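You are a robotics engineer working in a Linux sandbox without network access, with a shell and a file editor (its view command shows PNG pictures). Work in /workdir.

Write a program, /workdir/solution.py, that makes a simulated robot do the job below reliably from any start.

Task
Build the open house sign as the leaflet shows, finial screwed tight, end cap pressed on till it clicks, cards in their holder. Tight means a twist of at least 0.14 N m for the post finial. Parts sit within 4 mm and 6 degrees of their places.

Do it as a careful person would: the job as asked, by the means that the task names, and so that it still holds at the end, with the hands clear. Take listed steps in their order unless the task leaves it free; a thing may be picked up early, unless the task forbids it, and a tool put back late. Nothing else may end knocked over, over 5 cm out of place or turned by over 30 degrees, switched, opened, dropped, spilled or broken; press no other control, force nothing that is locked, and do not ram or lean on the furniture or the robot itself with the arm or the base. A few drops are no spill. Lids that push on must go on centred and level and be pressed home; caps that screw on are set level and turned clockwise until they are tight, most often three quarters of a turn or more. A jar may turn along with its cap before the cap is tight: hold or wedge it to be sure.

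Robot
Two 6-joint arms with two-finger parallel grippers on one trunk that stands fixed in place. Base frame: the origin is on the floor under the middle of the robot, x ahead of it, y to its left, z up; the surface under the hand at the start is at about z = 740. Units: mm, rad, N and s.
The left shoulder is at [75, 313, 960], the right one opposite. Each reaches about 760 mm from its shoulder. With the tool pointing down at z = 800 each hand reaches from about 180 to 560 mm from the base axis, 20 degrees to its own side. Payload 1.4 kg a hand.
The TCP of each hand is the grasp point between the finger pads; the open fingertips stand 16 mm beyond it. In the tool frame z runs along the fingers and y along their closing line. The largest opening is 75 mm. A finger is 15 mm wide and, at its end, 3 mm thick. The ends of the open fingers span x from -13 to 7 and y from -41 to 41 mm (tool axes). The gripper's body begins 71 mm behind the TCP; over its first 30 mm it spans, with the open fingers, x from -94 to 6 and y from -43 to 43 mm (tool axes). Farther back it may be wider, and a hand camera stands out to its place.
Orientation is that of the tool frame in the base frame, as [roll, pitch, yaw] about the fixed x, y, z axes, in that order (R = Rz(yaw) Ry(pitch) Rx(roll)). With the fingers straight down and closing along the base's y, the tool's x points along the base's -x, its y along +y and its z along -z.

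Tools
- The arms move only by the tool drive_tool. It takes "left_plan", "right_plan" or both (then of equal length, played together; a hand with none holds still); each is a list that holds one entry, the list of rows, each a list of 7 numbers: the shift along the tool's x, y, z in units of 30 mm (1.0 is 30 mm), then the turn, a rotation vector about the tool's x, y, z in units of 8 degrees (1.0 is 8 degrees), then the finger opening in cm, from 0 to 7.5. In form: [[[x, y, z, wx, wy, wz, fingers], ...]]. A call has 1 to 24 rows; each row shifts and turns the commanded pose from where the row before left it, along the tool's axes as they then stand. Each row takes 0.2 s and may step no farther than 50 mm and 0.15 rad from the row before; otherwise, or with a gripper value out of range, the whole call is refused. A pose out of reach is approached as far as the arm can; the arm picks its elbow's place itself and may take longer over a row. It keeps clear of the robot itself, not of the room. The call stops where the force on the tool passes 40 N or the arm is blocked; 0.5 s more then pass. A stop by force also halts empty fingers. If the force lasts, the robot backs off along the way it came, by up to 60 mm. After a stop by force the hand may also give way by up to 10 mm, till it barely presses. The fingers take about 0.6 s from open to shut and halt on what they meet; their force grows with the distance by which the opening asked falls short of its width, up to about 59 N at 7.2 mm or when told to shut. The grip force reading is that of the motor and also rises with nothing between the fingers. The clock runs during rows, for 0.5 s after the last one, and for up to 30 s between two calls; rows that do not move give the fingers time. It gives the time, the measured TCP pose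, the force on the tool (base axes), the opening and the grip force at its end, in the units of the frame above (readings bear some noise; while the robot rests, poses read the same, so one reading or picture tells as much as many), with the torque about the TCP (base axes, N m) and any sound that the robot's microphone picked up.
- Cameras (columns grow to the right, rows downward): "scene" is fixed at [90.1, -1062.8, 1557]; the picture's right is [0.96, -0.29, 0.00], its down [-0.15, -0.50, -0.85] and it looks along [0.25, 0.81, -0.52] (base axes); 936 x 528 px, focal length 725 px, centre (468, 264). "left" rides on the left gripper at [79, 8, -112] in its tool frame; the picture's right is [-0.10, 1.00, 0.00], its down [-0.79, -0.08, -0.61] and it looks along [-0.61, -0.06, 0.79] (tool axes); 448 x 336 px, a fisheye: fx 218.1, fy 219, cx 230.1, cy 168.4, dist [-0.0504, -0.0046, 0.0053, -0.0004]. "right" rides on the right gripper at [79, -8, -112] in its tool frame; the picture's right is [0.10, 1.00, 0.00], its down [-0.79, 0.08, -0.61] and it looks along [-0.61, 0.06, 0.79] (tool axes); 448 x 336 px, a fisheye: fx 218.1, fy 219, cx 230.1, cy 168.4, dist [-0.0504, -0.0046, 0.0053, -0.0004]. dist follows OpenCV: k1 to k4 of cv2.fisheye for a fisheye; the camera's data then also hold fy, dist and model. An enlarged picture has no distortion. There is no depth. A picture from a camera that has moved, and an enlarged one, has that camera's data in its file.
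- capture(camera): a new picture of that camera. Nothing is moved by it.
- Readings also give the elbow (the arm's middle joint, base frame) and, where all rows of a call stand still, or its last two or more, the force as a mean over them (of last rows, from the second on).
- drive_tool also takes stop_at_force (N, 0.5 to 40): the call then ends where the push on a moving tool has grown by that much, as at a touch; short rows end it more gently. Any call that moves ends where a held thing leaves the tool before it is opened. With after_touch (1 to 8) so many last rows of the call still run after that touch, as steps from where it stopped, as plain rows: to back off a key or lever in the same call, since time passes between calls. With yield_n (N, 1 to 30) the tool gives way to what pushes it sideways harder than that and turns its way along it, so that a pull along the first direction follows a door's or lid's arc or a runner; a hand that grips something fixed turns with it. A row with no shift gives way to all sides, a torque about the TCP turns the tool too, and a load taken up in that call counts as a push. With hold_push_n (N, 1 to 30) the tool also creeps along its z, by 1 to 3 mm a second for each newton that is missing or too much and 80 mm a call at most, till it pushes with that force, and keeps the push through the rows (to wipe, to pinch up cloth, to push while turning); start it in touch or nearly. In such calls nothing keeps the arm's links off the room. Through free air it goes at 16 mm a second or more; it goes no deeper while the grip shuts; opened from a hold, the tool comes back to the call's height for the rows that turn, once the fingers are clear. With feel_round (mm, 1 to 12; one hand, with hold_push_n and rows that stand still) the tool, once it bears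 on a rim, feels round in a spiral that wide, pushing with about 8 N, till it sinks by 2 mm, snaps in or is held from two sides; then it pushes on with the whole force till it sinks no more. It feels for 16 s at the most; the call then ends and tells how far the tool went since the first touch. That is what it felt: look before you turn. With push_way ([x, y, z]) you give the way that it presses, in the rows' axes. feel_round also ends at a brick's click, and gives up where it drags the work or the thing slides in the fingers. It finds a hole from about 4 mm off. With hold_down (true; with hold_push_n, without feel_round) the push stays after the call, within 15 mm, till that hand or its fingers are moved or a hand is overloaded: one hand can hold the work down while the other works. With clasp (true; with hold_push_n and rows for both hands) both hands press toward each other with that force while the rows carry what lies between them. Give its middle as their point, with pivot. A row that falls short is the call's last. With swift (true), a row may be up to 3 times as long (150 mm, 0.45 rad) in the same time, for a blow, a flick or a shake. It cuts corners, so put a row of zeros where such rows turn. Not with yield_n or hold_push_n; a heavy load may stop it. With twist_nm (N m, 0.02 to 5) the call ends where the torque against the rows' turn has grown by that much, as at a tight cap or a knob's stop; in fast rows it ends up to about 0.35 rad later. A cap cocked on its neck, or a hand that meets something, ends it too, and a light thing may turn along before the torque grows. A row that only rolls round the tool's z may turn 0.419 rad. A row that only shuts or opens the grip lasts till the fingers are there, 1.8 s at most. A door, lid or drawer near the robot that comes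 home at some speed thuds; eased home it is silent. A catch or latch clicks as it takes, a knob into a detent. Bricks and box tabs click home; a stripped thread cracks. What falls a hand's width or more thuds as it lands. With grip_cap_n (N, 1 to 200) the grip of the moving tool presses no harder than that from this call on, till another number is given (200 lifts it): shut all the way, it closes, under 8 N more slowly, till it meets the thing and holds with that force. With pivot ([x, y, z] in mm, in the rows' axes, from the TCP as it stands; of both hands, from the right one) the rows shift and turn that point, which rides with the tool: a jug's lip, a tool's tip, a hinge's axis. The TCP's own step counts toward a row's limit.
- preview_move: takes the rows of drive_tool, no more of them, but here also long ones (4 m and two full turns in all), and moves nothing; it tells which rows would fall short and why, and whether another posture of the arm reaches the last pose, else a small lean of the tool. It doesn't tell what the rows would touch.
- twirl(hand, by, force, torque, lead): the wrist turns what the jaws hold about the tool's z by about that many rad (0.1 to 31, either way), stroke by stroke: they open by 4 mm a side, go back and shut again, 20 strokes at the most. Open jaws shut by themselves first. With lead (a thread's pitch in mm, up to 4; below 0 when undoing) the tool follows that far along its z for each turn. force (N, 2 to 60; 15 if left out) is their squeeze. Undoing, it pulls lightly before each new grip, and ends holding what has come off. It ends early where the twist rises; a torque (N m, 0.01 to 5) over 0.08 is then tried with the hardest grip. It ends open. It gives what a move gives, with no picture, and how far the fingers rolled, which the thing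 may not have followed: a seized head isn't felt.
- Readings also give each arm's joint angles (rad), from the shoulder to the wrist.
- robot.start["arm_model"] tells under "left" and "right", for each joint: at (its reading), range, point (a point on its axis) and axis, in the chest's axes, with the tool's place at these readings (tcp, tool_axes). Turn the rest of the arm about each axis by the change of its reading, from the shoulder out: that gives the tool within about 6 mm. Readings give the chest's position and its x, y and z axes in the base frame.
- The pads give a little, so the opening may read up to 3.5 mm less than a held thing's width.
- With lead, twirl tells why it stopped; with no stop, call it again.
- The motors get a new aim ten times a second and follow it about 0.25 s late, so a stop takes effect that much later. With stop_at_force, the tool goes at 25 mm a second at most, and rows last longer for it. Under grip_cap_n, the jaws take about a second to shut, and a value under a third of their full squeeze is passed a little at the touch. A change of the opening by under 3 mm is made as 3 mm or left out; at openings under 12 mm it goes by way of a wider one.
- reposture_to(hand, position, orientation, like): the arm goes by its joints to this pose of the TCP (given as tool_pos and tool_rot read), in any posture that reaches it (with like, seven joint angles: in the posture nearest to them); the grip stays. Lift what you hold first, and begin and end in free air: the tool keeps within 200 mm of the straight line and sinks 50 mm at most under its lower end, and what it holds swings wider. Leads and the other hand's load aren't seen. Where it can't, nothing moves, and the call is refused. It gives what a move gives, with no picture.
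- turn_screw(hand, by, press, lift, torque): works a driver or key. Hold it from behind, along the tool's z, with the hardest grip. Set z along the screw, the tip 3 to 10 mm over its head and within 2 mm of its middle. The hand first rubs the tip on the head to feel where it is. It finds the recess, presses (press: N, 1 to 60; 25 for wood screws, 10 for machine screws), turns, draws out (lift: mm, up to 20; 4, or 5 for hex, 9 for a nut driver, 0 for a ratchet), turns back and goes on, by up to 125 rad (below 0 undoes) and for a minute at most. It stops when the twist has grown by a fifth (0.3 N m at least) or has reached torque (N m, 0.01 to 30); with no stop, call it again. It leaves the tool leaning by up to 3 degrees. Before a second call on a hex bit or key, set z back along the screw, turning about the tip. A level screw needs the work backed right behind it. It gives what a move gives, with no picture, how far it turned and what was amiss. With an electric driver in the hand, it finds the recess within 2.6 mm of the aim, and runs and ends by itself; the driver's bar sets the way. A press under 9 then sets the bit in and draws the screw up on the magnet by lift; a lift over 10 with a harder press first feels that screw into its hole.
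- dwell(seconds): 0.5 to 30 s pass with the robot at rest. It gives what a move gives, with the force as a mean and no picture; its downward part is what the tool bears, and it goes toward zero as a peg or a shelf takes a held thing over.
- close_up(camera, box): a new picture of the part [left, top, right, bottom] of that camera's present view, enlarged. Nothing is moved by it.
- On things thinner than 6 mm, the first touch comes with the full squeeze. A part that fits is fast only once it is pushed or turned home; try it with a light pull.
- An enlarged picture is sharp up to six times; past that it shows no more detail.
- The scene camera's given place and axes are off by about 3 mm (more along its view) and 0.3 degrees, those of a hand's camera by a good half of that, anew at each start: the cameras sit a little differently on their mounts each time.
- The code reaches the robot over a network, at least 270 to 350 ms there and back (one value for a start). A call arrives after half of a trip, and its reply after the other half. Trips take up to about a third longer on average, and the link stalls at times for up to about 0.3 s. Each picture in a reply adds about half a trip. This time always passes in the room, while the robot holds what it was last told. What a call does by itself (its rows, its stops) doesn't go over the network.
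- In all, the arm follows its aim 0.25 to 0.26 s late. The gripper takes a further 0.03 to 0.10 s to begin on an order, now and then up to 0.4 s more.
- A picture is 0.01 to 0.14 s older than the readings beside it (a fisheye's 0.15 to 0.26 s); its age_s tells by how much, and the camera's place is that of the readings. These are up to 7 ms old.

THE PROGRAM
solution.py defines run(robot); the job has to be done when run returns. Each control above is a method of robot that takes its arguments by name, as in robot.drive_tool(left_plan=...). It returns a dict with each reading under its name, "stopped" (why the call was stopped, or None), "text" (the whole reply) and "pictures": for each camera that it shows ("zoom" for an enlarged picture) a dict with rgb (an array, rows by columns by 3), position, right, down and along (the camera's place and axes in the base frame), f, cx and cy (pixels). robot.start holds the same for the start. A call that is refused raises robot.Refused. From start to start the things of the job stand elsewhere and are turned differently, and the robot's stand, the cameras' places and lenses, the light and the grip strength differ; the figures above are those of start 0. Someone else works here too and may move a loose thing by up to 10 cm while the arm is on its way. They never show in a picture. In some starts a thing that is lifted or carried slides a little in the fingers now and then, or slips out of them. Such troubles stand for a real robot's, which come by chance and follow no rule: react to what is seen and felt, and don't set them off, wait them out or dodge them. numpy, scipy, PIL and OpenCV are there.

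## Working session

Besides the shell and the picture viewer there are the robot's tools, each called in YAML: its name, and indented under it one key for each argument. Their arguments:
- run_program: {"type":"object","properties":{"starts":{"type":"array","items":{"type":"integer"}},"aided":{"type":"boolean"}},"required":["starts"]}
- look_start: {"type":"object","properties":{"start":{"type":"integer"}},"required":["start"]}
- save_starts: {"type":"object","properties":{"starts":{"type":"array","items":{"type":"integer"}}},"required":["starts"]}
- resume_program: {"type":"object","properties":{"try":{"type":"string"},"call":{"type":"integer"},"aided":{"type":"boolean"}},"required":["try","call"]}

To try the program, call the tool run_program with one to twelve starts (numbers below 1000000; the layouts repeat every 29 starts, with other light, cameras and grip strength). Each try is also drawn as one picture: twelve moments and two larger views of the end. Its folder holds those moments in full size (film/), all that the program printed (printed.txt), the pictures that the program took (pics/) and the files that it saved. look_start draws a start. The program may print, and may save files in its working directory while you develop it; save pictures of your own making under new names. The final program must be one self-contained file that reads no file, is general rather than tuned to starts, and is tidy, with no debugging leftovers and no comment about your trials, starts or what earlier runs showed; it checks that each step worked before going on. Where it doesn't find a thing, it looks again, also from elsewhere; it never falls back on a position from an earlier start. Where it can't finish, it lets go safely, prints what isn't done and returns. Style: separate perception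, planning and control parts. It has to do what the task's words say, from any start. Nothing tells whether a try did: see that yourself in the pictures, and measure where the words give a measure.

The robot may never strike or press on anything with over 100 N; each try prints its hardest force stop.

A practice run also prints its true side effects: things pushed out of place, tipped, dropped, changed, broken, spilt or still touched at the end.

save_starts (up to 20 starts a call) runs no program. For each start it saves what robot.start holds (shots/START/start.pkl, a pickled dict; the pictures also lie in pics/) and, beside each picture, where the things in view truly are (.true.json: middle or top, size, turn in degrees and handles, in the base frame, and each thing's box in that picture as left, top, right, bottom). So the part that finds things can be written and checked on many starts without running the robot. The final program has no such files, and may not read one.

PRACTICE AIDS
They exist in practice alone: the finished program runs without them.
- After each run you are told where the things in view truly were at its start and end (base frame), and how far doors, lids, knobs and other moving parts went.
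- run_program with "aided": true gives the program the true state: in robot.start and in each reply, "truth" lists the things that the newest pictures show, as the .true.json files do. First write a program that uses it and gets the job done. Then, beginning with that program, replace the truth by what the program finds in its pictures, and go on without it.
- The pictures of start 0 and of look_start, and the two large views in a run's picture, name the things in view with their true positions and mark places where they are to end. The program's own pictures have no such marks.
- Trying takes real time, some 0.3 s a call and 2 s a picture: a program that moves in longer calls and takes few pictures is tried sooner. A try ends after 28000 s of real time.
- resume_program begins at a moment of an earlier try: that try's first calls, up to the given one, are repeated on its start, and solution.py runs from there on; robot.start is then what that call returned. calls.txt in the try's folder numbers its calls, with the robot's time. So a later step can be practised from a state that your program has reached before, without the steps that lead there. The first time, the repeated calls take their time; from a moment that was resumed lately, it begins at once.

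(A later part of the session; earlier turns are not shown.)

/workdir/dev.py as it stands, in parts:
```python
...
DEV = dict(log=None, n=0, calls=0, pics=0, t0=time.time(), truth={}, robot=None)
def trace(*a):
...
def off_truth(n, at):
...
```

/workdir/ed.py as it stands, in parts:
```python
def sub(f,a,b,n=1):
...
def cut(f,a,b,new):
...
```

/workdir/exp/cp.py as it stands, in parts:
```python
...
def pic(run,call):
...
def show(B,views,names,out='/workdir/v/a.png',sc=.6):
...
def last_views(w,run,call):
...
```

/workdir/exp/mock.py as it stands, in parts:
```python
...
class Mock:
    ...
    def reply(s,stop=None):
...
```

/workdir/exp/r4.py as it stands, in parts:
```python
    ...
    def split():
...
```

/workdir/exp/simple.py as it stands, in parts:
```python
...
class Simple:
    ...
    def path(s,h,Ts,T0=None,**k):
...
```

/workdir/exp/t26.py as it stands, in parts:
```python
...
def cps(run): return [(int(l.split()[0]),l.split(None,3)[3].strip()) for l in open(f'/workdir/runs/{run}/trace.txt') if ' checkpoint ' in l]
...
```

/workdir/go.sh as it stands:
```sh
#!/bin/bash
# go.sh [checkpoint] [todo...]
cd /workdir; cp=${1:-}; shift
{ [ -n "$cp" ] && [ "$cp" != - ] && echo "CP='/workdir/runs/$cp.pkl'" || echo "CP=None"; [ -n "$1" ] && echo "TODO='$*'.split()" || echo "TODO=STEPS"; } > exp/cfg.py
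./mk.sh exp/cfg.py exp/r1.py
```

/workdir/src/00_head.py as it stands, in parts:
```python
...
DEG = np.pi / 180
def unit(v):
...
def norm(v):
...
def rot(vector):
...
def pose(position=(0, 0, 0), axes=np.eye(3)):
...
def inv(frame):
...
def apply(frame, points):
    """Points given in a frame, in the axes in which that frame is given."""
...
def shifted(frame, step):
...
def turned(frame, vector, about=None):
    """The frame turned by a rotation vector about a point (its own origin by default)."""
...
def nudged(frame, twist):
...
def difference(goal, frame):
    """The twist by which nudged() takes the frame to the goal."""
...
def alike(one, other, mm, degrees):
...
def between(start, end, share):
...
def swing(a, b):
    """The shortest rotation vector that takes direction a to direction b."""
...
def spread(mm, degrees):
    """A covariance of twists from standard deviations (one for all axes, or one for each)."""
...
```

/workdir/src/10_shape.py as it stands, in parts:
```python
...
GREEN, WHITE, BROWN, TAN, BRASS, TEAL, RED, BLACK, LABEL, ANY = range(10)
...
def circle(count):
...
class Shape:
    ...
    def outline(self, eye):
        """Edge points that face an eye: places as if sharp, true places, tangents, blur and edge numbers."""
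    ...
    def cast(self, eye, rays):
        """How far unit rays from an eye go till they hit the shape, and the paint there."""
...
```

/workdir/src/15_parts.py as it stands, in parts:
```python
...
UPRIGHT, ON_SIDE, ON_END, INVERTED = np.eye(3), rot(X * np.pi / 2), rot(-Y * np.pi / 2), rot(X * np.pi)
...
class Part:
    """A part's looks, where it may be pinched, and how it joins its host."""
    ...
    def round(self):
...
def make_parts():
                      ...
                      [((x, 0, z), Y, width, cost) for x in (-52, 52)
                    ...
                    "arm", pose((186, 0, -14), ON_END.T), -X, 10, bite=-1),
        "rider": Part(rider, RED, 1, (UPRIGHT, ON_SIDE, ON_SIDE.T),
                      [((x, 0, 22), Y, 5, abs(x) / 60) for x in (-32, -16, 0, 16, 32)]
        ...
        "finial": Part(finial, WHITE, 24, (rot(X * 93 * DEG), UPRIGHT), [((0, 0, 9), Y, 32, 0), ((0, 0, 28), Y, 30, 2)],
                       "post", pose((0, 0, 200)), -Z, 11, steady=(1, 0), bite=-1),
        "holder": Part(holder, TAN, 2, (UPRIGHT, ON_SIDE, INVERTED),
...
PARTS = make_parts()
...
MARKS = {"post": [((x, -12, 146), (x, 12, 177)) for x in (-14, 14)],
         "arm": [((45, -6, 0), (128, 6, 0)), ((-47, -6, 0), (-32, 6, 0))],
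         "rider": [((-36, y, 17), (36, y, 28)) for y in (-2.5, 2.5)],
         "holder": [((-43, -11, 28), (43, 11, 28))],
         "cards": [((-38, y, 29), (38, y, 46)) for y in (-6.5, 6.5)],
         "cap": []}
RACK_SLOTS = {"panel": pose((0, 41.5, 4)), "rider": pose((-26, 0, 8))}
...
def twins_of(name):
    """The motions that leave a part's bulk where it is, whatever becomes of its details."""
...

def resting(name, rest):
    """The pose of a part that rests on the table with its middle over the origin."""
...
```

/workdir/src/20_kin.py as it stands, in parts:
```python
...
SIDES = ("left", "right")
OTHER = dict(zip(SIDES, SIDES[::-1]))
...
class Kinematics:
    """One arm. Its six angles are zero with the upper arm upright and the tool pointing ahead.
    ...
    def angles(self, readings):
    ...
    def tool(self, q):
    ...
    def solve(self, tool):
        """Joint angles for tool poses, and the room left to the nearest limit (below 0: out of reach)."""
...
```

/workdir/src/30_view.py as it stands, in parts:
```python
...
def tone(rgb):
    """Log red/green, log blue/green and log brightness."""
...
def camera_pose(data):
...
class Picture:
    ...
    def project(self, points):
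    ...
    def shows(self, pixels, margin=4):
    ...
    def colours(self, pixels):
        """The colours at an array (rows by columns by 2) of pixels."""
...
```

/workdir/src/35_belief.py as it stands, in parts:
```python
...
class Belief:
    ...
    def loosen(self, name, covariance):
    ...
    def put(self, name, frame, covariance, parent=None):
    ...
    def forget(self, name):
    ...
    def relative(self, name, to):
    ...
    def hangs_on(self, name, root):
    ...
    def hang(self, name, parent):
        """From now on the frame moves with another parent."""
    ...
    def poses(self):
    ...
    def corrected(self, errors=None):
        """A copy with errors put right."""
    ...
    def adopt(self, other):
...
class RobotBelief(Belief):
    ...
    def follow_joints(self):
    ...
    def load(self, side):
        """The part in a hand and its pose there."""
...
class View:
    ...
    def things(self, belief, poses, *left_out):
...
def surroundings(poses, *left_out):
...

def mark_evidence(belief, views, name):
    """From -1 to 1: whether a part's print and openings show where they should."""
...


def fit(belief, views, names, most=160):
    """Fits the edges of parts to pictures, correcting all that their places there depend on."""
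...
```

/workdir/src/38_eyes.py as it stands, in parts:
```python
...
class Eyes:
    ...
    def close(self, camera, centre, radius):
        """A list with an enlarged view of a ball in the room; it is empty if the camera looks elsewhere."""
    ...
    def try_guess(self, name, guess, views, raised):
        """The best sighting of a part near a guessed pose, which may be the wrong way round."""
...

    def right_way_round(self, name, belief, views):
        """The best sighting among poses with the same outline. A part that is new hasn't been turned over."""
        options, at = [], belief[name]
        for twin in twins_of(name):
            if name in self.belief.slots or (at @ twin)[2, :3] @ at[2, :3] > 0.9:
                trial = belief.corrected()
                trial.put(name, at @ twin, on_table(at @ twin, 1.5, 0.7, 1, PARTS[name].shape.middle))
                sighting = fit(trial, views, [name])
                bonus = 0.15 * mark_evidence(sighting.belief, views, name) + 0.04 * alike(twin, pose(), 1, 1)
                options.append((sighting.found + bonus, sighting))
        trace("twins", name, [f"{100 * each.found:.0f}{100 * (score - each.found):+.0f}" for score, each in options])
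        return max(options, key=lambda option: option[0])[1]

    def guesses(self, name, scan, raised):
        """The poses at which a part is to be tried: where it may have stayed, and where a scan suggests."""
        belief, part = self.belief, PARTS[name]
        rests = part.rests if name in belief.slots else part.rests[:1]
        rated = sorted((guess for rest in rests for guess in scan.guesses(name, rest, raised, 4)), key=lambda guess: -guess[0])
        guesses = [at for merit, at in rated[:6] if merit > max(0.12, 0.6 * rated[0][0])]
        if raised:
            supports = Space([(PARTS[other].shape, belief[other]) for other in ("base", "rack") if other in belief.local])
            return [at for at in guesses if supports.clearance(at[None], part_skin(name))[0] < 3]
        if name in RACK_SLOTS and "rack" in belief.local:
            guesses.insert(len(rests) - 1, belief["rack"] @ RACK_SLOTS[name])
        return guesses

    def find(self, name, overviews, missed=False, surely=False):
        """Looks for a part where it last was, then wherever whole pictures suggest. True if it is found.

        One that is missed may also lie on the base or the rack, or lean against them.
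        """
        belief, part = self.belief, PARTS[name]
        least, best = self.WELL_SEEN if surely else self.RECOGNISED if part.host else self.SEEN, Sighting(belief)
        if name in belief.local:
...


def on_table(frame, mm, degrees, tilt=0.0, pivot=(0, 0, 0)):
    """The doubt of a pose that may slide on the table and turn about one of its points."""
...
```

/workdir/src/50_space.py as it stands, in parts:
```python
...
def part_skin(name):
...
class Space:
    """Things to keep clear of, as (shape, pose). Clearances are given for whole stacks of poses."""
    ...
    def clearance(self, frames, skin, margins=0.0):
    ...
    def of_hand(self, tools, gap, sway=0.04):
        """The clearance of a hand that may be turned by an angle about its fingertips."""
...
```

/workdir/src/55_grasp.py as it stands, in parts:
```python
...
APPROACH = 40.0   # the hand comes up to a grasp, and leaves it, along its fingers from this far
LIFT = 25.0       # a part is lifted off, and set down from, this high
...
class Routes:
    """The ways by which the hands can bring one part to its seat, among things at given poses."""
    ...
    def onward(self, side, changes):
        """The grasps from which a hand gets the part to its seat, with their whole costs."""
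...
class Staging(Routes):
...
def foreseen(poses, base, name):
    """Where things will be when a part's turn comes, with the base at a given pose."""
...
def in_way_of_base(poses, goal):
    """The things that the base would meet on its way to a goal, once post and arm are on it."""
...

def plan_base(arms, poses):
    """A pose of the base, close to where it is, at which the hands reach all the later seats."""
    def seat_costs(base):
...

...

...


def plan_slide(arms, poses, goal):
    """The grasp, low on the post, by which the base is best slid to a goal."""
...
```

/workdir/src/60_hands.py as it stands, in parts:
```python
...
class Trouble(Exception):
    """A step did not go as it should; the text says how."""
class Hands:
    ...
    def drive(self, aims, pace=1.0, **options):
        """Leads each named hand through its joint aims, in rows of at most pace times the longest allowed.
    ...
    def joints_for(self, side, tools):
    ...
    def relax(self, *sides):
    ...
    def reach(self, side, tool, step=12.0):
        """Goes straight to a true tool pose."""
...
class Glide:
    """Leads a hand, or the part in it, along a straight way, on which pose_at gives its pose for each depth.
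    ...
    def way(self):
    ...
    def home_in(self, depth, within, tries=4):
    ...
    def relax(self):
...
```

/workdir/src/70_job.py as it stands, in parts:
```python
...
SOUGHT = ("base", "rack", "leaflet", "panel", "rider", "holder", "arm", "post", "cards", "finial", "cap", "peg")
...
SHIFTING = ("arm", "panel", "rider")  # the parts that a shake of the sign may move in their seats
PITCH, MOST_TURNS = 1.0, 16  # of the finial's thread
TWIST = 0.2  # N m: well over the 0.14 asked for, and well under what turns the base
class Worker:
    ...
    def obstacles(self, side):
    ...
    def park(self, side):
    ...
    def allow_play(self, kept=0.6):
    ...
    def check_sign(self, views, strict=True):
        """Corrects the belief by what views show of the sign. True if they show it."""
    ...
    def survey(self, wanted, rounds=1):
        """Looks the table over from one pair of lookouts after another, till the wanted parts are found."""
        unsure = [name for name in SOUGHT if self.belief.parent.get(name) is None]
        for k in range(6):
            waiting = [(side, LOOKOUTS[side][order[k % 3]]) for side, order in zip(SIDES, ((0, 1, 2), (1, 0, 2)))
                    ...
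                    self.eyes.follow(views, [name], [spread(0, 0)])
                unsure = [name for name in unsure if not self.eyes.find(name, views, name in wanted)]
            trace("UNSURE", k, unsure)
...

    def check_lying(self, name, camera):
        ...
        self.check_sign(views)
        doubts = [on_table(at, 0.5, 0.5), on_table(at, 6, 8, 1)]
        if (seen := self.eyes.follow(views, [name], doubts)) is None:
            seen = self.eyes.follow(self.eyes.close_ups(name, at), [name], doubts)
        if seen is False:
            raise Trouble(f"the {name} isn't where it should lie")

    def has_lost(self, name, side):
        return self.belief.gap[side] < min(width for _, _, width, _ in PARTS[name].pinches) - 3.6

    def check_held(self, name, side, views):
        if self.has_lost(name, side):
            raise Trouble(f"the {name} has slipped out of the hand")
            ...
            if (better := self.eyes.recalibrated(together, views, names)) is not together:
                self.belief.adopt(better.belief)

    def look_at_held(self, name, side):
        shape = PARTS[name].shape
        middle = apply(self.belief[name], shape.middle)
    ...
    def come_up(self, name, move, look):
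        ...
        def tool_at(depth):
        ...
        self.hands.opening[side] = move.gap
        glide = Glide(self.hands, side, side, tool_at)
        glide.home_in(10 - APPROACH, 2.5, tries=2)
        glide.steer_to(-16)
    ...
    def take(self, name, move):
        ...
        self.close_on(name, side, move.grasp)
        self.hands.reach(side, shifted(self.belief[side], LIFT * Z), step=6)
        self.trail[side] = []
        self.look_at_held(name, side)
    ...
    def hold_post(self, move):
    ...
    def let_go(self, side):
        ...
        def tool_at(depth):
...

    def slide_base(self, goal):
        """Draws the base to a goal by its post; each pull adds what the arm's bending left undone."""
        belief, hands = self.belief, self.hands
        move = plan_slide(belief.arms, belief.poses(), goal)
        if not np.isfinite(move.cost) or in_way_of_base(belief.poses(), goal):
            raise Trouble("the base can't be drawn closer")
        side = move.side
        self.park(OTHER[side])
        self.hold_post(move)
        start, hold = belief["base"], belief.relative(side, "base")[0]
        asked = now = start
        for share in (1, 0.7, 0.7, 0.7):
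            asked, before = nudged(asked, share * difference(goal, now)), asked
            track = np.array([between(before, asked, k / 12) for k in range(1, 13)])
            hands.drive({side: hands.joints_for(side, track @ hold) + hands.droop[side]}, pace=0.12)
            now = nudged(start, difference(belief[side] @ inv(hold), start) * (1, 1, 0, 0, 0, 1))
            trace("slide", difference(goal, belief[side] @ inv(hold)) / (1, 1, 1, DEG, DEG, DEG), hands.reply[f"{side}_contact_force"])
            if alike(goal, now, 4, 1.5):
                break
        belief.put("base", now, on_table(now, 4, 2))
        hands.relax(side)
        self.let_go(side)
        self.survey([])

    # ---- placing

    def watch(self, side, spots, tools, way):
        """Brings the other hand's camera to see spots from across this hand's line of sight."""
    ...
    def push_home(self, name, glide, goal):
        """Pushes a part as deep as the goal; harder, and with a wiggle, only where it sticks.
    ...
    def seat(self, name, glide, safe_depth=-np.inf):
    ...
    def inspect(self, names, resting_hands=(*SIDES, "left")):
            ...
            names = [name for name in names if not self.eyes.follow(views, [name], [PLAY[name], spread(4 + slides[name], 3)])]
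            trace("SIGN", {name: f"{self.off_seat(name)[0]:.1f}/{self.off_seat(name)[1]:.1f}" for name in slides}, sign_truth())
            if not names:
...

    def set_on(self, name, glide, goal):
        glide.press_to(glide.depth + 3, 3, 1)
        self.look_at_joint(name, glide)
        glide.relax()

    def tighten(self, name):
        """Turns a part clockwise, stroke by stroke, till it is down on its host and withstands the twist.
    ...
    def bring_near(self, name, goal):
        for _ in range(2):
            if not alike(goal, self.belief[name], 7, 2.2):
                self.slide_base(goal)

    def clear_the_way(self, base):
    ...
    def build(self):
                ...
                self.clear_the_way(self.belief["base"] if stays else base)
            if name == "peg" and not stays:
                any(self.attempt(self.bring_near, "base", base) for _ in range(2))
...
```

View /workdir/v/a.png

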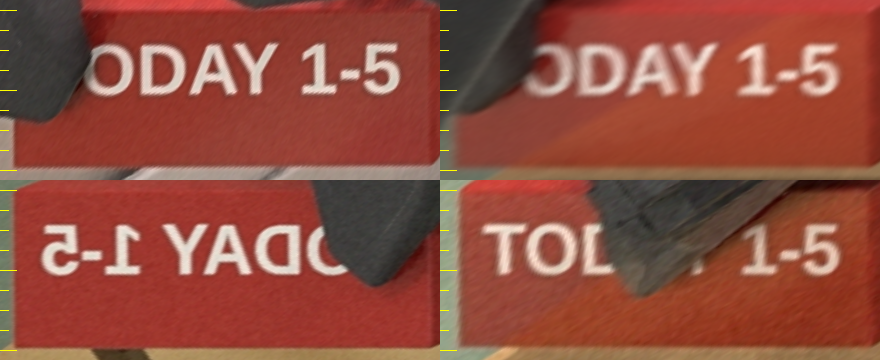

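```bash
cd /workdir && cat ed.py && cat > /tmp/e.py <<'E'
from ed import *
sub('src/15_parts.py','"rider": [((-36, y, 17), (36, y, 28)) for y in (-2.5, 2.5)]','"rider": [((-35, y, 20), (35, y, 27.5)) for y in (-2.5, 2.5)]')
sub('src/15_parts.py','"rider": Part(rider, RED, 1, (UPRIGHT, ON_SIDE, ON_SIDE.T),','"rider": Part(rider, RED, 1, (UPRIGHT, ON_SIDE, ON_SIDE.T, INVERTED),')
sub('src/15_parts.py','steady=(1, 0), bite=-1)','steady=(1, 0), bite=1.2)')
cut('src/35_belief.py','def mark_evidence','def fit(','''def mark_evidence(belief, views, name, twin=np.eye(4)):
    """From -1 to 1: whether a part's print and openings show where they should, were it turned by a motion."""
    votes, at = [], belief[name] @ twin
    for view, (low, high) in itertools.product(views, MARKS[name]):
        frame = inv(belief[view.camera]) @ at
        grid = apply(frame, np.stack(np.meshgrid(*(np.arange(a, b + 1, 2.5) for a, b in zip(low, high))), -1).squeeze())
        pixels, spots = view.picture.project(grid), grid.reshape(-1, 3)
        free = cast(view.things(belief, {**belief.poses(), name: at}), unit(spots))[0] > norm(spots) - 1
        free = ndimage.binary_erosion(free.reshape(grid.shape[:2]) & view.picture.shows(pixels), np.ones((3, 3)), border_value=1)
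        if free.mean() > 0.45 and abs(unit(spots[0]) @ frame[:3, :3] @ np.equal(low, high)) > 0.3:
            shades = np.where(free, tone(view.picture.colours(pixels))[..., 2], np.nan)
            busy = sum(np.nanvar(np.append(np.diff(shades, axis=axis), 0)) for axis in (0, 1)) / 0.09 ** 2
            votes.append(min((busy - 1) / (busy + 1), 1 if free.all() else 0.4))
    return np.mean(votes or 0)


''')
E
PYTHONPATH=/workdir python3 /tmp/e.py && ./go.sh - && cat > exp/t45.py <<'E'
from t26 import *
for d in sorted(glob.glob('/workdir/runs/%s_*'%sys.argv[1])):
    run=os.path.basename(d); n=0
    for c,t in cps(run):
        name=t.split()[0]
        if not MARKS.get(name) or t.split()[1] not in('take','hand','set','place'): continue
        w=load(run,c); B=w.belief; views=last_views(w,run,c)
        e=np.array([mark_evidence(B,views,name,tw) for tw in twins_of(name)]); own=mark_evidence(B,views,name)
        if own<0 or e.max()>own+.45: print(run,c,t,'%.2f'%own,e)
E
cd exp; python3 t45.py 043 > /tmp/a.txt & cd /workdir/exp; python3 t45.py 040; python3 t45.py 039; wait; cat /tmp/a.txt
```

```text
def sub(f,a,b,n=1):
    p=f if '/' in f or f=='dev.py' else '/workdir/src/'+f
    s=open(p).read(); assert a in s,(f,a); open(p,'w').write(s.replace(a,b) if n==0 else s.replace(a,b,n))
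def cut(f,a,b,new):
    p=f if '/' in f or f=='dev.py' else '/workdir/src/'+f
    s=open(p).read(); i=s.index(a); j=s.index(b,i+1) if b else len(s); open(p,'w').write(s[:i]+new+s[j:])
039_start1 812 rider take 0.25 [0.96 0.96 0.25 0.25]
039_start1 833 rider hand over -0.59 [ 0.97  0.97 -0.59 -0.59]
039_start1 875 rider place -0.81 [ 0.    0.   -0.81 -0.81]
043_start12 1157 holder hand over -0.76 [ 0.    0.   -0.79 -0.76  0.   -0.66 -0.68  0.  ]
043_start12 1191 holder place -0.62 [ 0.    0.   -0.68 -0.62 -0.55  0.    0.   -0.51]
043_start4 148 post take 0.00 [ 0.    0.    0.    0.    0.59  0.59 -0.79 -0.76]
043_start4 168 post hand over -0.04 [-0.93 -0.94 -0.28 -0.04  0.    0.   -0.83 -0.99]
043_start4 218 post place -0.85 [ 0.    0.   -0.86 -0.85  0.58  0.58  0.    0.  ]
```

```bash
cd /workdir && cat > /tmp/e.py <<'E'
from ed import *
cut('38_eyes.py','    def right_way_round','    def guesses','''    def right_way_round(self, name, belief, views):
        """The best sighting among poses with the same outline.

        A part that is new hasn't been turned over, and one that hasn't fallen is likely to have the same side up.
        """
        options, at = [], belief[name]
        for twin in twins_of(name):
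            up = (at @ twin)[2, :3]
            if name in self.belief.slots or up @ at[2, :3] > 0.9:
                trial = belief.corrected()
                trial.put(name, at @ twin, on_table(at @ twin, 1.5, 0.7, 1, PARTS[name].shape.middle))
                sighting = fit(trial, views, [name])
                as_before = name in self.belief.local and up @ self.belief[name][2, :3] > 0.9
                bonus = 0.25 * mark_evidence(sighting.belief, views, name) + 0.03 * alike(twin, pose(), 1, 1) + 0.07 * as_before
                options.append((sighting.found + bonus, sighting))
        trace("twins", name, [f"{100 * each.found:.0f}{100 * (score - each.found):+.0f}" for score, each in options])
        return max(options, key=lambda option: option[0])[1]

    def is_misread(self, name, views):
        """Whether a part's marks show it to be another way round than believed; the belief is then put right."""
        belief, part = self.belief, PARTS[name]
        if not MARKS.get(name):
            return False
        if max(mark_evidence(belief, views, name, twin) for twin in twins_of(name)) < mark_evidence(belief, views, name) + 0.5:
            return False
        better = self.right_way_round(name, belief, views).belief
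        if any(alike(better[name] @ turn, belief[name], 15, 20) for turn in part.turns):
            return False
        better.hang(name, belief.parent[name] if belief.parent[name] in SIDES else None)
        belief.adopt(better)
        return True

''')
sub('38_eyes.py','''            return [at for at in guesses if supports.clearance(at[None], part_skin(name))[0] < 3]
''','''            guesses = [at for at in guesses if supports.clearance(at[None], part_skin(name))[0] < 3]
            return guesses + (list(belief[part.host] @ cocked_poses(name)) if belief.hangs_on(part.host, "base") else [])
''')
sub('38_eyes.py','One that is missed may also lie on the base or the rack, or lean against them.','One that is missed may also lie on the base or the rack, lean against them, or be cocked in its seat.')
sub('15_parts.py','def resting(name, rest):','''def cocked_poses(name):
    """Poses, in its host's frame, of a part that has tipped over to one side just after its first touch."""
    part = PARTS[name]
    at = shifted(part.seat, (3 - part.travel) * part.way)
    tilts = min(10 / part.shape.radius, 25 * DEG) * circle(4) @ rot(swing(Z, part.way * np.sign(part.way.sum()))).T
    return np.array([turned(at, tilt, apply(at, part.noses[0])) for tilt in tilts])


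def resting(name, rest):''')
sub('70_job.py','if not self.eyes.find(name, views, name in wanted)]','if not self.eyes.find(name, views, name in wanted, surely=name in missed and k < 2)]')
sub('70_job.py','''        unsure = [name for name in SOUGHT if self.belief.parent.get(name) is None]
''','''        unsure, missed = [name for name in SOUGHT if self.belief.parent.get(name) is None], {*wanted} & {*self.belief.slots}
''')
sub('70_job.py','''        doubts = [on_table(at, 0.5, 0.5), on_table(at, 6, 8, 1)]
''','''        doubts = [on_table(at, mm, degrees, tilt, shape.middle) for mm, degrees, tilt in ((0.5, 0.5, 0), (6, 8, 1), (13, 15, 1))]
''')
sub('70_job.py','''            raise Trouble(f"the {name} isn't where it should lie")
''','''            raise Trouble(f"the {name} isn't where it should lie")
        self.check_marks(name, views)

    def check_marks(self, name, views):
        if self.eyes.is_misread(name, views):
            raise Trouble(f"the {name} is another way round than it seemed")
''')
sub('70_job.py','''                self.belief.adopt(better.belief)

''','''                self.belief.adopt(better.belief)
        self.check_marks(name, views)

''')
sub('70_job.py','''        glide = Glide(self.hands, side, side, tool_at)
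        glide.home_in(10 - APPROACH''','''        if Space(surroundings(self.belief.poses(), name)).of_hand(tool_at(0)[None], move.gap)[0] < -4:
            raise Trouble(f"the {name} has moved to where the hand has no room")
        glide = Glide(self.hands, side, side, tool_at)
        glide.home_in(10 - APPROACH''')
sub('70_job.py','''        self.hands.reach(side, shifted(self.belief[side], LIFT * Z), step=6)
''','''        lifts = LIFT * np.outer((1, 2, 3), Z)
        free = Space(self.obstacles(side)).clearance(shifted(self.belief[name], lifts), part_skin(name)) > 0
        self.hands.reach(side, shifted(self.belief[side], lifts[free.argmax()]), step=6)
''')
sub('70_job.py','''            trace("SIGN", {''','''            for name in slides.keys() - {*names, *self.belief.parent.values()}:
                self.check_marks(name, views)
            trace("SIGN", {''')
cut('70_job.py','    def set_on(','    def tighten','''    def set_on(self, name, glide, goal):
        """Sets a part down on the start of its thread."""
        self.push_home(name, glide, goal - THREAD)

''')
sub('70_job.py','PITCH, MOST_TURNS = 1.0, 16  # of the finial\'s thread','THREAD, PITCH, MOST_TURNS = 6.0, 1.0, 16  # the finial\'s thread: its length, its pitch, and the turns allowed for it')
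cut('70_job.py','    def slide_base','    # ---- placing','''    def slide_base(self, goal):
        """Draws the base to a goal by its post; each pull adds what is seen to be left undone by the arm's bending."""
        belief, hands = self.belief, self.hands
        move = plan_slide(belief.arms, belief.poses(), goal)
        if not np.isfinite(move.cost) or in_way_of_base(belief.poses(), goal):
            raise Trouble("the base can't be drawn closer")
        side = move.side
        self.park(OTHER[side])
        self.hold_post(move)
        asked, hold = belief["base"], belief.relative(side, "base")[0]
        for count in range(10):
            asked, before, hand = nudged(asked, (0.8 if count else 1) * difference(goal, belief["base"])), asked, belief[side]
            track = np.array([between(before, asked, k / 8) for k in range(1, 9)])
            hands.drive({side: hands.joints_for(side, track @ hold) + hands.droop[side]}, pace=0.12)
            belief.local["base"] = nudged(belief["base"], difference(belief[side] @ inv(hold), hand @ inv(hold)) * (1, 1, 0, 0, 0, 0.7))
            belief.loosen("base", on_table(belief["base"], 4, 3))
            self.allow_play()
            self.check_sign(self.eyes.close("scene", belief["base"][:3, 3], 150))
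            trace("slide", difference(goal, belief["base"])[[0, 1, 5]] / (1, 1, DEG), difference(goal, belief[side] @ inv(hold)) / (1, 1, 1, DEG, DEG, DEG), hands.reply[f"{side}_contact_force"], hands.reply[f"{side}_torque"], belief.gap[side], off_truth("base", belief["base"]))
            if alike(goal, belief["base"], 4, 1):
                break
        hands.relax(side)
        self.let_go(side)
        belief.loosen("base", on_table(belief["base"], 2, 1))
        self.survey([])

''')
sub('70_job.py','''        for _ in range(2):
            if not alike(goal, self.belief[name], 7, 2.2):
                self.slide_base(goal)
''','''        for _ in range(2):
            if not alike(goal, self.belief[name], 6, 1.8) and not is_handy(self.belief.arms, self.belief.poses()):
                self.slide_base(goal)
''')
sub('70_job.py','if name == "peg" and not stays:','if name == "peg":')
cut('55_grasp.py','def plan_base','def plan_slide','''def seat_costs(arms, poses, base):
    """The costs of reaching those seats that are hard to reach, with the base at a given pose."""
    fixtures = {name: at for name, at in poses.items() if not PARTS[name].host}
    routes = (Routes(name, arms, foreseen(fixtures, base, name)) for name in ("peg", "panel", "rider", "holder", "cards"))
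    return np.array([min(each.onward(side, 0).costs.min(initial=40) for side in SIDES) for each in routes])


def is_handy(arms, poses):
    return seat_costs(arms, poses, poses["base"]).max() < 9.5


def plan_base(arms, poses):
    """A pose of the base, close to where it is, at which the hands reach all the later seats."""
    def option(pull, yaw):
        for aside in (0, -12, 12):
            goal = nudged(poses["base"], np.r_[-pull, aside, 0, 0, 0, yaw * DEG])
            met = in_way_of_base(poses, goal)
            if all(PARTS[name].host and name not in RACK_SLOTS for name in met):
                return goal, seat_costs(arms, poses, goal).sum() + 5 * len(met) + pull / 20 + abs(yaw) / 6
        return None, 200

    if is_handy(arms, poses):
        return poses["base"]
    goals, costs = zip(*(option(pull, yaw) for pull in (0, 21, 42) for yaw in range(-18, 7, 3)))
    costs = ndimage.convolve1d(np.reshape(costs, (3, -1)), (0.2, 0.6, 0.2), mode="nearest")
    return goals[costs.argmin()] if costs.min() < min(seat_costs(arms, poses, poses["base"]).sum(), 120) else poses["base"]


''')
E
PYTHONPATH=/workdir python3 /tmp/e.py && ./go.sh - && cat src/50_space.py && sed -n 20,133p src/00_head.py | grep -A6 -E "^def (shifted|circle|swing|alike|nudged|turned)"
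```

```text
# ======================================================================================
# Planning: free space
# ======================================================================================

AMPLE = 25.0  # clearances are not measured beyond this


def make_hand_skin():
    """Points on the hand, how each moves with the opening, and how far each is from the fingertips."""
    def from_tip(points):
        return norm(points - FINGERTIP * Z)

    skins = [(shape.skin(lambda p: min(3 + 0.17 * from_tip(p), 13 if p[2] > -72 else 40)), side)
             for side, shape in [*FINGERS.items(), (0, PALM), (0, CAMERA_BOOM)]]
    points = np.vstack([skin for skin, _ in skins])
    return points, np.vstack([np.tile(side * Y / 2, (len(skin), 1)) for skin, side in skins]), from_tip(points)


HAND_SKIN, HAND_SLIDE, HAND_LEVERS = make_hand_skin()
LIMB_SKINS = {link: shape.skin(lambda p: 55) for link, shape in LIMBS.items()}
LIMB_SKINS[1] = LIMB_SKINS[1][LIMB_SKINS[1][:, 2] > 150]
SLENDER_SKINS = {part.shape: part.shape.skin(lambda p: 16) for part in PARTS.values() if part.host}


@functools.cache
def part_skin(name):
    return PARTS[name].shape.skin(lambda p: 12)


class Space:
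    """Things to keep clear of, as (shape, pose). Clearances are given for whole stacks of poses."""

    def __init__(self, things):
        self.things = [(shape, inv(frame).astype(np.float32)) for shape, frame in things]
        self.slender = [(SLENDER_SKINS[shape], frame) for shape, frame in things if shape in SLENDER_SKINS]

    def clearance(self, frames, skin, margins=0.0):
        least, margins = np.full(len(frames), AMPLE), np.broadcast_to(margins, len(skin))
        middle = (skin.min(0) + skin.max(0)) / 2
        radius = (norm(skin - middle) + margins).max()
        frames, skin = frames.astype(np.float32), skin.astype(np.float32)
        for shape, back in self.things:
            local = back @ frames
            outside = np.abs(apply(local, [middle])[:, 0] - shape.middle) - (shape.high - shape.middle)
            near = np.flatnonzero((norm(np.maximum(outside, 0)) < radius + least) & (least > -AMPLE))
            if len(near):
                points = local[near, :3, :3] @ skin.T + local[near, :3, 3:]
                outside = np.maximum(points - shape.high[:, None], shape.low[:, None] - points).max(1)
                which, point = np.nonzero(outside - margins < least[near, None])
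                if len(which):
                    np.minimum.at(least, near[which], shape.distance(points[which, :, point]) - margins[point])
        return least

    def of_bulk(self, frames, shape, margin):
        """The clearance of a bulky body from those things that might pass between the points of its skin."""
        body, backs = Space([(shape, pose())]), inv(frames)
        return [body.clearance(backs @ frame, skin, margin) for skin, frame in self.slender]

    def of_hand(self, tools, gap, sway=0.04):
        """The clearance of a hand that may be turned by an angle about its fingertips."""
        return np.min([self.clearance(tools, HAND_SKIN + gap * HAND_SLIDE, sway * HAND_LEVERS),
                       *self.of_bulk(tools, PALM, 100 * sway), *self.of_bulk(tools, CAMERA_BOOM, 140 * sway)], 0)

    def of_limbs(self, frames):
        return np.min([*(self.clearance(frames[link], skin, 8.0) for link, skin in LIMB_SKINS.items()),
                       *self.of_bulk(frames[2], LIMBS[2], 8.0), *self.of_bulk(frames[3], LIMBS[3], 8.0)], 0)

    def of_arm(self, arm, q, gap, load=None):
        """The clearance of a whole arm, also from itself; a load is (part, pose in the tool's frame)."""
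        frames = arm.frames(q)
        found, outermost = [self.of_limbs(frames), self.of_hand(frames[-1], gap)], HAND_SKIN[HAND_SKIN[:, 0] > 60]
        if load:
            carried = apply(load[1], part_skin(load[0]))
            found, outermost = found + [self.clearance(frames[-1], carried)], np.vstack([outermost, carried])
        found += [Space([(LIMBS[k], pose())]).clearance(inv(frames[k]) @ frames[-1], outermost) for k in (1, 2)]
        return np.min(found, 0)


def shifted(frame, step):
    return pose(step) @ frame


def turned(frame, vector, about=None):
    """The frame turned by a rotation vector about a point (its own origin by default)."""
    about = frame[:3, 3] if about is None else np.asarray(about, float)
    return pose(about, rot(vector)) @ pose(-about) @ frame


def nudged(frame, twist):
    return shifted(turned(frame, twist[3:]), twist[:3])


def difference(goal, frame):
    """The twist by which nudged() takes the frame to the goal."""
    return np.r_[goal[:3, 3] - frame[:3, 3], rotvec(goal[:3, :3] @ frame[:3, :3].T)]
--
def alike(one, other, mm, degrees):
    twist = difference(one, other)
    return norm(twist[:3]) < mm and norm(twist[3:]) < degrees * DEG


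def between(start, end, share):
    return nudged(start, share * difference(end, start))
--
def swing(a, b):
    """The shortest rotation vector that takes direction a to direction b."""
    normal = np.cross(a, b)
    return unit(normal) * np.arctan2(norm(normal), np.dot(a, b))


def wrap(angle):
```

```bash
cd /workdir && cat > /tmp/e.py <<'E'
from ed import *
sub('15_parts.py','min(10 / part.shape.radius, 25 * DEG) * circle(4) @ rot(swing(Z, part.way * np.sign(part.way.sum()))).T','min(14 / part.shape.radius, 25 * DEG) * circle(4) @ rot(swing(Z, part.way)).T')
sub('38_eyes.py','        if not MARKS.get(name):\n','        if not MARKS.get(name) or name in belief.parent.values():\n')
sub('70_job.py','slides.keys() - {*names, *self.belief.parent.values()}','slides.keys() - {*names}')
E
PYTHONPATH=/workdir python3 /tmp/e.py && ./go.sh - && cat >> exp/cp.py <<'E'
def pose_arms(w,run,calls):
    """sets the joints from whole pictures: calls={side:call}"""
    st=S.DEV['start']
    for side,c in calls.items():
        arm=Kinematics(side,st); mount=inv(arm.tool(arm.angles(st[f'{side}_joint angles'])))@camera_pose(st['pictures'][side])
        w.belief.q[side]=arm.solve(camera_pose(pic(run,c))@inv(mount))[0]; w.belief.gap[side]=75; w.belief.put(side,pose(),spread(1.5,.4),side+' arm')
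    w.belief.follow_joints()
E
sed -n 683,693p runs/043_start7/calls.txt | tr '\n' ';'; cat > exp/t46.py <<'E'
from t26 import *
S.trace_fit=lambda *a:None
run='043_start7'; c=cps(run)[-1][0]; w=load(run,c); B=w.belief
kinds={int(l.split()[0]):l.split()[3] for l in open(f'/workdir/runs/{run}/calls.txt') if l.split()[0].isdigit()}
for end in (692,708,721):
    w=load(run,c); B=w.belief; B.forget('finial')
    k=max(k for k in range(end) if kinds.get(k)=='capture'); pose_arms(w,run,{'left':k-1,'right':k})
    V=last_views(w,run,end); w.check_sign(V[:3]); V=V[-2:]; w.eyes.close_ups=lambda *a:V
    res=[w.eyes.try_guess('finial',g,V,14) for g in B['post']@cocked_poses('finial')]
    print([(round(r.merit,2),int(r.expected),r.belief['finial'][:3,2]) for r in res])
best=max(res,key=lambda r:r.merit); show(best.belief,V,['finial','post'],sc=1)
E
cd exp; python3 t46.py
```

```text
683 1023.8 s capture;684 1024.3 s capture;685 1025.5 s close_up;686 1026.0 s close_up;687 1027.0 s close_up;688 1027.8 s close_up;689 1028.4 s close_up;690 1029.2 s close_up;691 1030.0 s close_up;692 1030.5 s close_up;693 1033.2 s close_up;[(np.float32(0.32), 199, array([-0.34,  0.25,  0.91])), (np.float32(0.3), 188, array([-0.34, -0.36,  0.87])), (np.float64(0.43), 206, array([-0.34,  0.29,  0.89])), (np.float64(0.47), 204, array([-0.34,  0.28,  0.9 ]))]
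[(np.float64(0.48), 167, array([-0.35,  0.27,  0.9 ])), (np.float64(0.38), 164, array([-0.35,  0.28,  0.89])), (np.float64(0.52), 163, array([-0.35,  0.27,  0.9 ])), (np.float64(0.49), 162, array([-0.38, -0.56,  0.73]))]
[(np.float32(0.32), 167, array([-0.34,  0.29,  0.9 ])), (np.float32(0.11), 113, array([-0.28, -0.53,  0.8 ])), (np.float32(0.17), 178, array([-0.46,  0.4 ,  0.79])), (np.float32(0.33), 166, array([-0.34,  0.29,  0.9 ]))]
```

View /workdir/v/a.png

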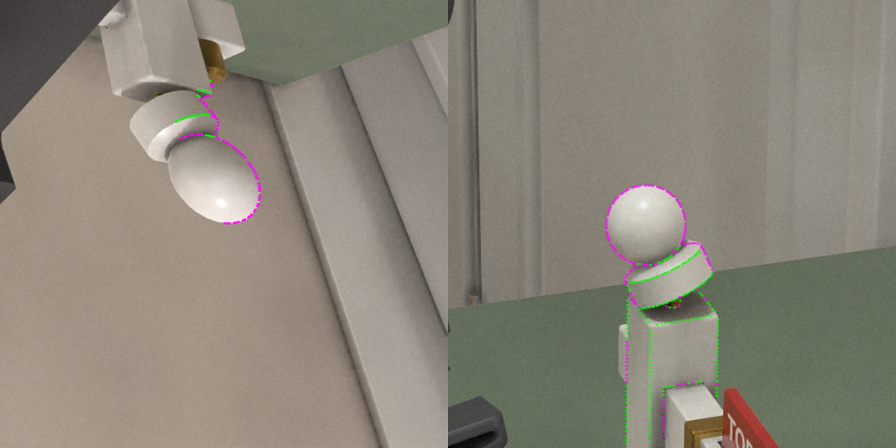

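```bash
cd /workdir && sed -n 60,217p src/30_view.py
```

```text
        a, b = (tones[..., 0] - mean_a) / np.hypot(wide_a, grain), (tones[..., 1] - mean_b) / np.hypot(wide_b, grain)
        shade = np.maximum(np.maximum(np.log(darkest) - tones[..., 2], tones[..., 2] - np.log(brightest)), 0)
        misfit = (a * a + b * b - 2 * tie * a * b) / (1 - tie * tie) + (shade / 0.12) ** 2
        return 1 / (1 + (misfit / 9) ** 2)

    def project(self, points):
        if self.bulge is None:
            flat = points[..., :2] / np.maximum(points[..., 2:], 1e-3)
        else:
            angle = np.arctan2(norm(points[..., :2]), points[..., 2])
            flat = unit(points[..., :2]) * (angle * np.polyval(self.bulge, np.minimum(angle, 1.6) ** 2))[..., None]
        return flat * self.focal + self.centre

    def rays(self, pixels):
        flat = (pixels - self.centre) / self.focal
        if self.bulge is None:
            return unit(np.concatenate([flat, np.ones_like(flat[..., :1])], -1))
        angles = np.linspace(0, 1.6, 200)
        angle = np.interp(norm(flat), angles * np.polyval(self.bulge, angles ** 2), angles)[..., None]
        return np.concatenate([unit(flat) * np.sin(angle), np.cos(angle)], -1)

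    def shows(self, pixels, margin=4):
        inside = ((pixels > margin) & (pixels < self.size - 1 - margin)).all(-1)
        return inside if self.bulge is None else inside & (norm((pixels - self.centre) / self.focal) < 0.98)

    def colours(self, pixels):
        """The colours at an array (rows by columns by 2) of pixels."""
        return cv2.remap(self.rgb, pixels.astype(np.float32), None, cv2.INTER_LINEAR, borderMode=cv2.BORDER_REPLICATE)


def cast(things, rays):
    """Distance and paint of the first hit along rays; things are (shape, pose in the camera's frame)."""
    far, paint = np.full(len(rays), np.inf), np.full(len(rays), ANY)
    for shape, frame in things:
        reach, colour = shape.cast(inv(frame)[:3, 3], rays @ frame[:3, :3])
        paint, far = np.where(reach < far, colour, paint), np.minimum(far, reach)
    return far, paint


# ======================================================================================
# Perception: fitting a shape's edges to pictures
# ======================================================================================

class Probes:
    """The visible edge points of a shape, each with the picture's best edges across it.

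    gain: how far each point moves across its edge (pixels) for a twist of the shape.
    offsets, merits: where the candidate edges lie and how well they suit (0 to 1).
    worth: how surely an edge is to be seen there.
    bearing: like gain, but for motions that take the shape's rim about equally far, and free of scale.
    """

    CANDIDATES = 4

    def __init__(self, picture, shape, frame, others, covariance, most):
        sharp, points, tangents, blur, numbers = shape.outline(inv(frame)[:3, 3])
        seen = apply(frame, points)
        pixels = picture.project(seen)
        along = picture.project(apply(frame, points + shape.STEP * tangents)) - pixels
        length = norm(along) * (picture.shows(pixels) & (seen[:, 2] > 20))
        spacing = max(3.0, length.sum() / most)
        pick = np.flatnonzero(np.diff(np.floor(np.cumsum(length) / spacing), prepend=0) > 0)
        self.count = len(pick)
        if not self.count:
            return
        sharp = apply(frame, sharp[pick])
        across = unit(along[pick]) @ np.array([[0, 1], [-1, 0]])
        slopes = np.stack([dot(picture.project(seen[pick] + 0.1 * axis) - pixels[pick], across) / 0.1
                           for axis in np.eye(3)], -1)
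        aside = unit(slopes) * np.maximum(0.9, 2 / np.maximum(norm(slopes), 0.1))[:, None]
        far, paint = cast([(shape, frame), *others], unit(np.vstack([sharp, sharp - aside, sharp + aside])))
        far, paint = far.reshape(3, -1), paint.reshape(3, -1)
        free = (far[0] > norm(sharp) - 0.6) & (far[1:].min(0) > norm(sharp) - 25)
        pick, slopes, paints, behind = pick[free], slopes[free], paint[1:, free], (far[1:] > norm(sharp) + 10)[:, free]
        self.count = len(pick)
        if not self.count:
            return
        self.pixels, own, plain = pixels[pick], slopes @ frame[:3, :3], paints[0] != paints[1]
        self.gain = np.hstack([own, np.cross(points[pick], own)])
        self.bearing = np.hstack([unit(own), np.cross(points[pick] - shape.middle, unit(own)) / shape.radius])
        self.worth = np.where(plain, 1.0, 0.45)
        self.noise = np.hypot(np.where(plain, 0.4, 0.55), norm(slopes) * np.hypot(blur[pick], 0.08))
        _, edge, counts = np.unique(numbers[pick], return_inverse=True, return_counts=True)
        self.weights = 1 / (self.noise ** 2 * (1 + counts[edge] / 4))  # one edge's points share much of their error
        doubt = np.sqrt(np.maximum(dot(self.gain @ covariance, self.gain), 0))
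        self.search(picture, across[free], paints, behind & plain, int(np.clip(3 * np.percentile(doubt, 90) + 4, 6, 90)))

    def search(self, picture, across, paints, behind, reach):
        steps = np.arange(-reach - 4, reach + 5)
        line = self.pixels[:, None] + steps[:, None] * across[:, None]
        along = across[:, None] @ np.array([[0, -1.3], [1.3, 0]])
        before, middle, after = (picture.colours(line + k * along) for k in (-1, 0, 1))
        profile = (before + middle + after) / 3
        slope = norm(ndimage.gaussian_filter1d(profile, 0.9, axis=1, order=1))
        sideways = norm(ndimage.uniform_filter1d(after - before, 3, axis=1)) / 2.6
        contrast = slope / (profile.mean(-1) + 40)
        merit = contrast ** 2 / (contrast ** 2 + 0.02 ** 2) / (1 + (sideways / (0.45 * slope + 0.3)) ** 4)
        smooth = ndimage.uniform_filter1d(profile, 2, axis=1)
        left, top, right = slope[:, 3:-5], slope[:, 4:-4], slope[:, 5:-3]
        merit = merit[:, 4:-4] * ((top > left) & (top >= right)) * picture.shows(line[:, 4:-4], 2)
        merit *= top / (ndimage.maximum_filter1d(top, 7, axis=1) + 1e-6)
        for side, colours in enumerate((smooth[:, 2:-6], smooth[:, 7:-1])):
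            right_paint, wrong_paint = (picture.likeness(colours, paints[k][:, None]) for k in (side, 1 - side))
            merit *= 0.15 + 0.85 * np.maximum(right_paint, 0.8 * behind[side][:, None] * (1 - wrong_paint))
        peaks = steps[4:-4] + np.clip(0.5 * (right - left) / np.maximum(2 * top - left - right, 1e-6), -0.5, 0.5)
        best = np.argsort(-merit * (1 - 0.3 * np.abs(steps[4:-4]) / reach), axis=1)[:, :self.CANDIDATES]
        self.offsets, self.merits = np.take_along_axis(peaks, best, 1), np.take_along_axis(merit, best, 1)


class Match:
    """The probes of several shapes and pictures, all moved by one vector of errors."""

    def __init__(self, probes, twists):
        """twists: for each set of probes, the matrix that turns the errors into its shape's twist."""
        self.gain = np.vstack([each.gain @ twist for each, twist in zip(probes, twists)])
        self.offsets, self.merits, self.noise, self.weights, self.worth = (
            np.concatenate([getattr(each, field) for each in probes]).astype(np.float32)
            for field in ("offsets", "merits", "noise", "weights", "worth"))

    def pull(self, moves, slack=0.0):
        """For moves of the points (pixels): the support that each finds, and the way to that edge."""
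        moves, sharpness = moves.astype(np.float32), -0.5 / (np.float32(slack) ** 2 + (2 * self.noise) ** 2)
        support, gaps = np.zeros_like(moves), np.zeros_like(moves)
        for offsets, merits in zip(self.offsets.T, self.merits.T):
            here = merits * np.exp(np.maximum(sharpness * (offsets - moves) ** 2, -30))
            support, gaps = np.maximum(here, support), np.where(here > support, offsets - moves, gaps)
        return support, gaps

    def best_errors(self, covariance, present, searching):
        """The best supported errors under a Gaussian belief; the probes were laid at the present ones.

        A search climbs from many drawn guesses, else it climbs from the present errors alone.
        """
        values, vectors = np.linalg.eigh(covariance)
        root = vectors * np.sqrt(np.maximum(values, 0))
        values, vectors = np.linalg.eigh(root.T @ (self.gain.T @ self.gain) @ root / len(self.gain))
        root = root @ vectors[:, values >= min(0.02 ** 2, values[-1])]
        gain, start, size = self.gain @ root, -self.gain @ present, root.shape[1]
        worth = self.worth * min(1.0, 120 / self.worth.sum())

        def fittest(guesses, slack, count):
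            scores = self.pull(start + guesses @ gain.T, slack)[0] @ worth - 0.5 * dot(guesses, guesses)
            return guesses[np.argsort(-scores)[:count]]

        guesses, slack, doubt = np.linalg.lstsq(gain, -start, rcond=None)[0][None], 1.0, np.sqrt(abs(values.sum()))
        if searching and doubt > 1:
            drawn = np.random.default_rng(0).normal(size=(int(min(60 * doubt, 1200)), size))
            drawn *= np.linspace(0.5, 1.5, len(drawn))[:, None] * (values[-size:] > 0.3)
            slack = min(doubt / 4, 10.0) + 0.5
            guesses = np.vstack([guesses, fittest(drawn, slack, 20)])
        for slack in [*np.geomspace(slack, 0.5, 9 if searching else 3), 0, 0]:
            support, gaps = self.pull(start + guesses @ gain.T, slack)
            weighted = gain.T * (support * self.weights / (1 + (slack / 4 / self.noise) ** 2))[:, None]
            guesses = guesses + np.linalg.solve(weighted @ gain + np.eye(size),
                                                weighted @ gaps[..., None] - guesses[..., None])[..., 0]
        return root @ fittest(guesses, 0, 1)[0]
```

save_starts:
  starts: [15,16,17,18,19,20,21,22,23,24,25,26,27,28]

```text
shots/15: start.pkl, pics/000_scene.true.json, pics/000_right.true.json, pics/000_left.true.json
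shots/16: start.pkl, pics/000_scene.true.json, pics/000_right.true.json, pics/000_left.true.json
shots/17: start.pkl, pics/000_scene.true.json, pics/000_right.true.json, pics/000_left.true.json
shots/18: start.pkl, pics/000_scene.true.json, pics/000_right.true.json, pics/000_left.true.json
shots/19: start.pkl, pics/000_scene.true.json, pics/000_right.true.json, pics/000_left.true.json
shots/20: start.pkl, pics/000_scene.true.json, pics/000_right.true.json, pics/000_left.true.json
shots/21: start.pkl, pics/000_scene.true.json, pics/000_right.true.json, pics/000_left.true.json
shots/22: start.pkl, pics/000_scene.true.json, pics/000_right.true.json, pics/000_left.true.json
shots/23: start.pkl, pics/000_scene.true.json, pics/000_right.true.json, pics/000_left.true.json
shots/24: start.pkl, pics/000_scene.true.json, pics/000_right.true.json, pics/000_left.true.json
shots/25: start.pkl, pics/000_scene.true.json, pics/000_right.true.json, pics/000_left.true.json
shots/26: start.pkl, pics/000_scene.true.json, pics/000_right.true.json, pics/000_left.true.json
shots/27: start.pkl, pics/000_scene.true.json, pics/000_right.true.json, pics/000_left.true.json
shots/28: start.pkl, pics/000_scene.true.json, pics/000_right.true.json, pics/000_left.true.json
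```

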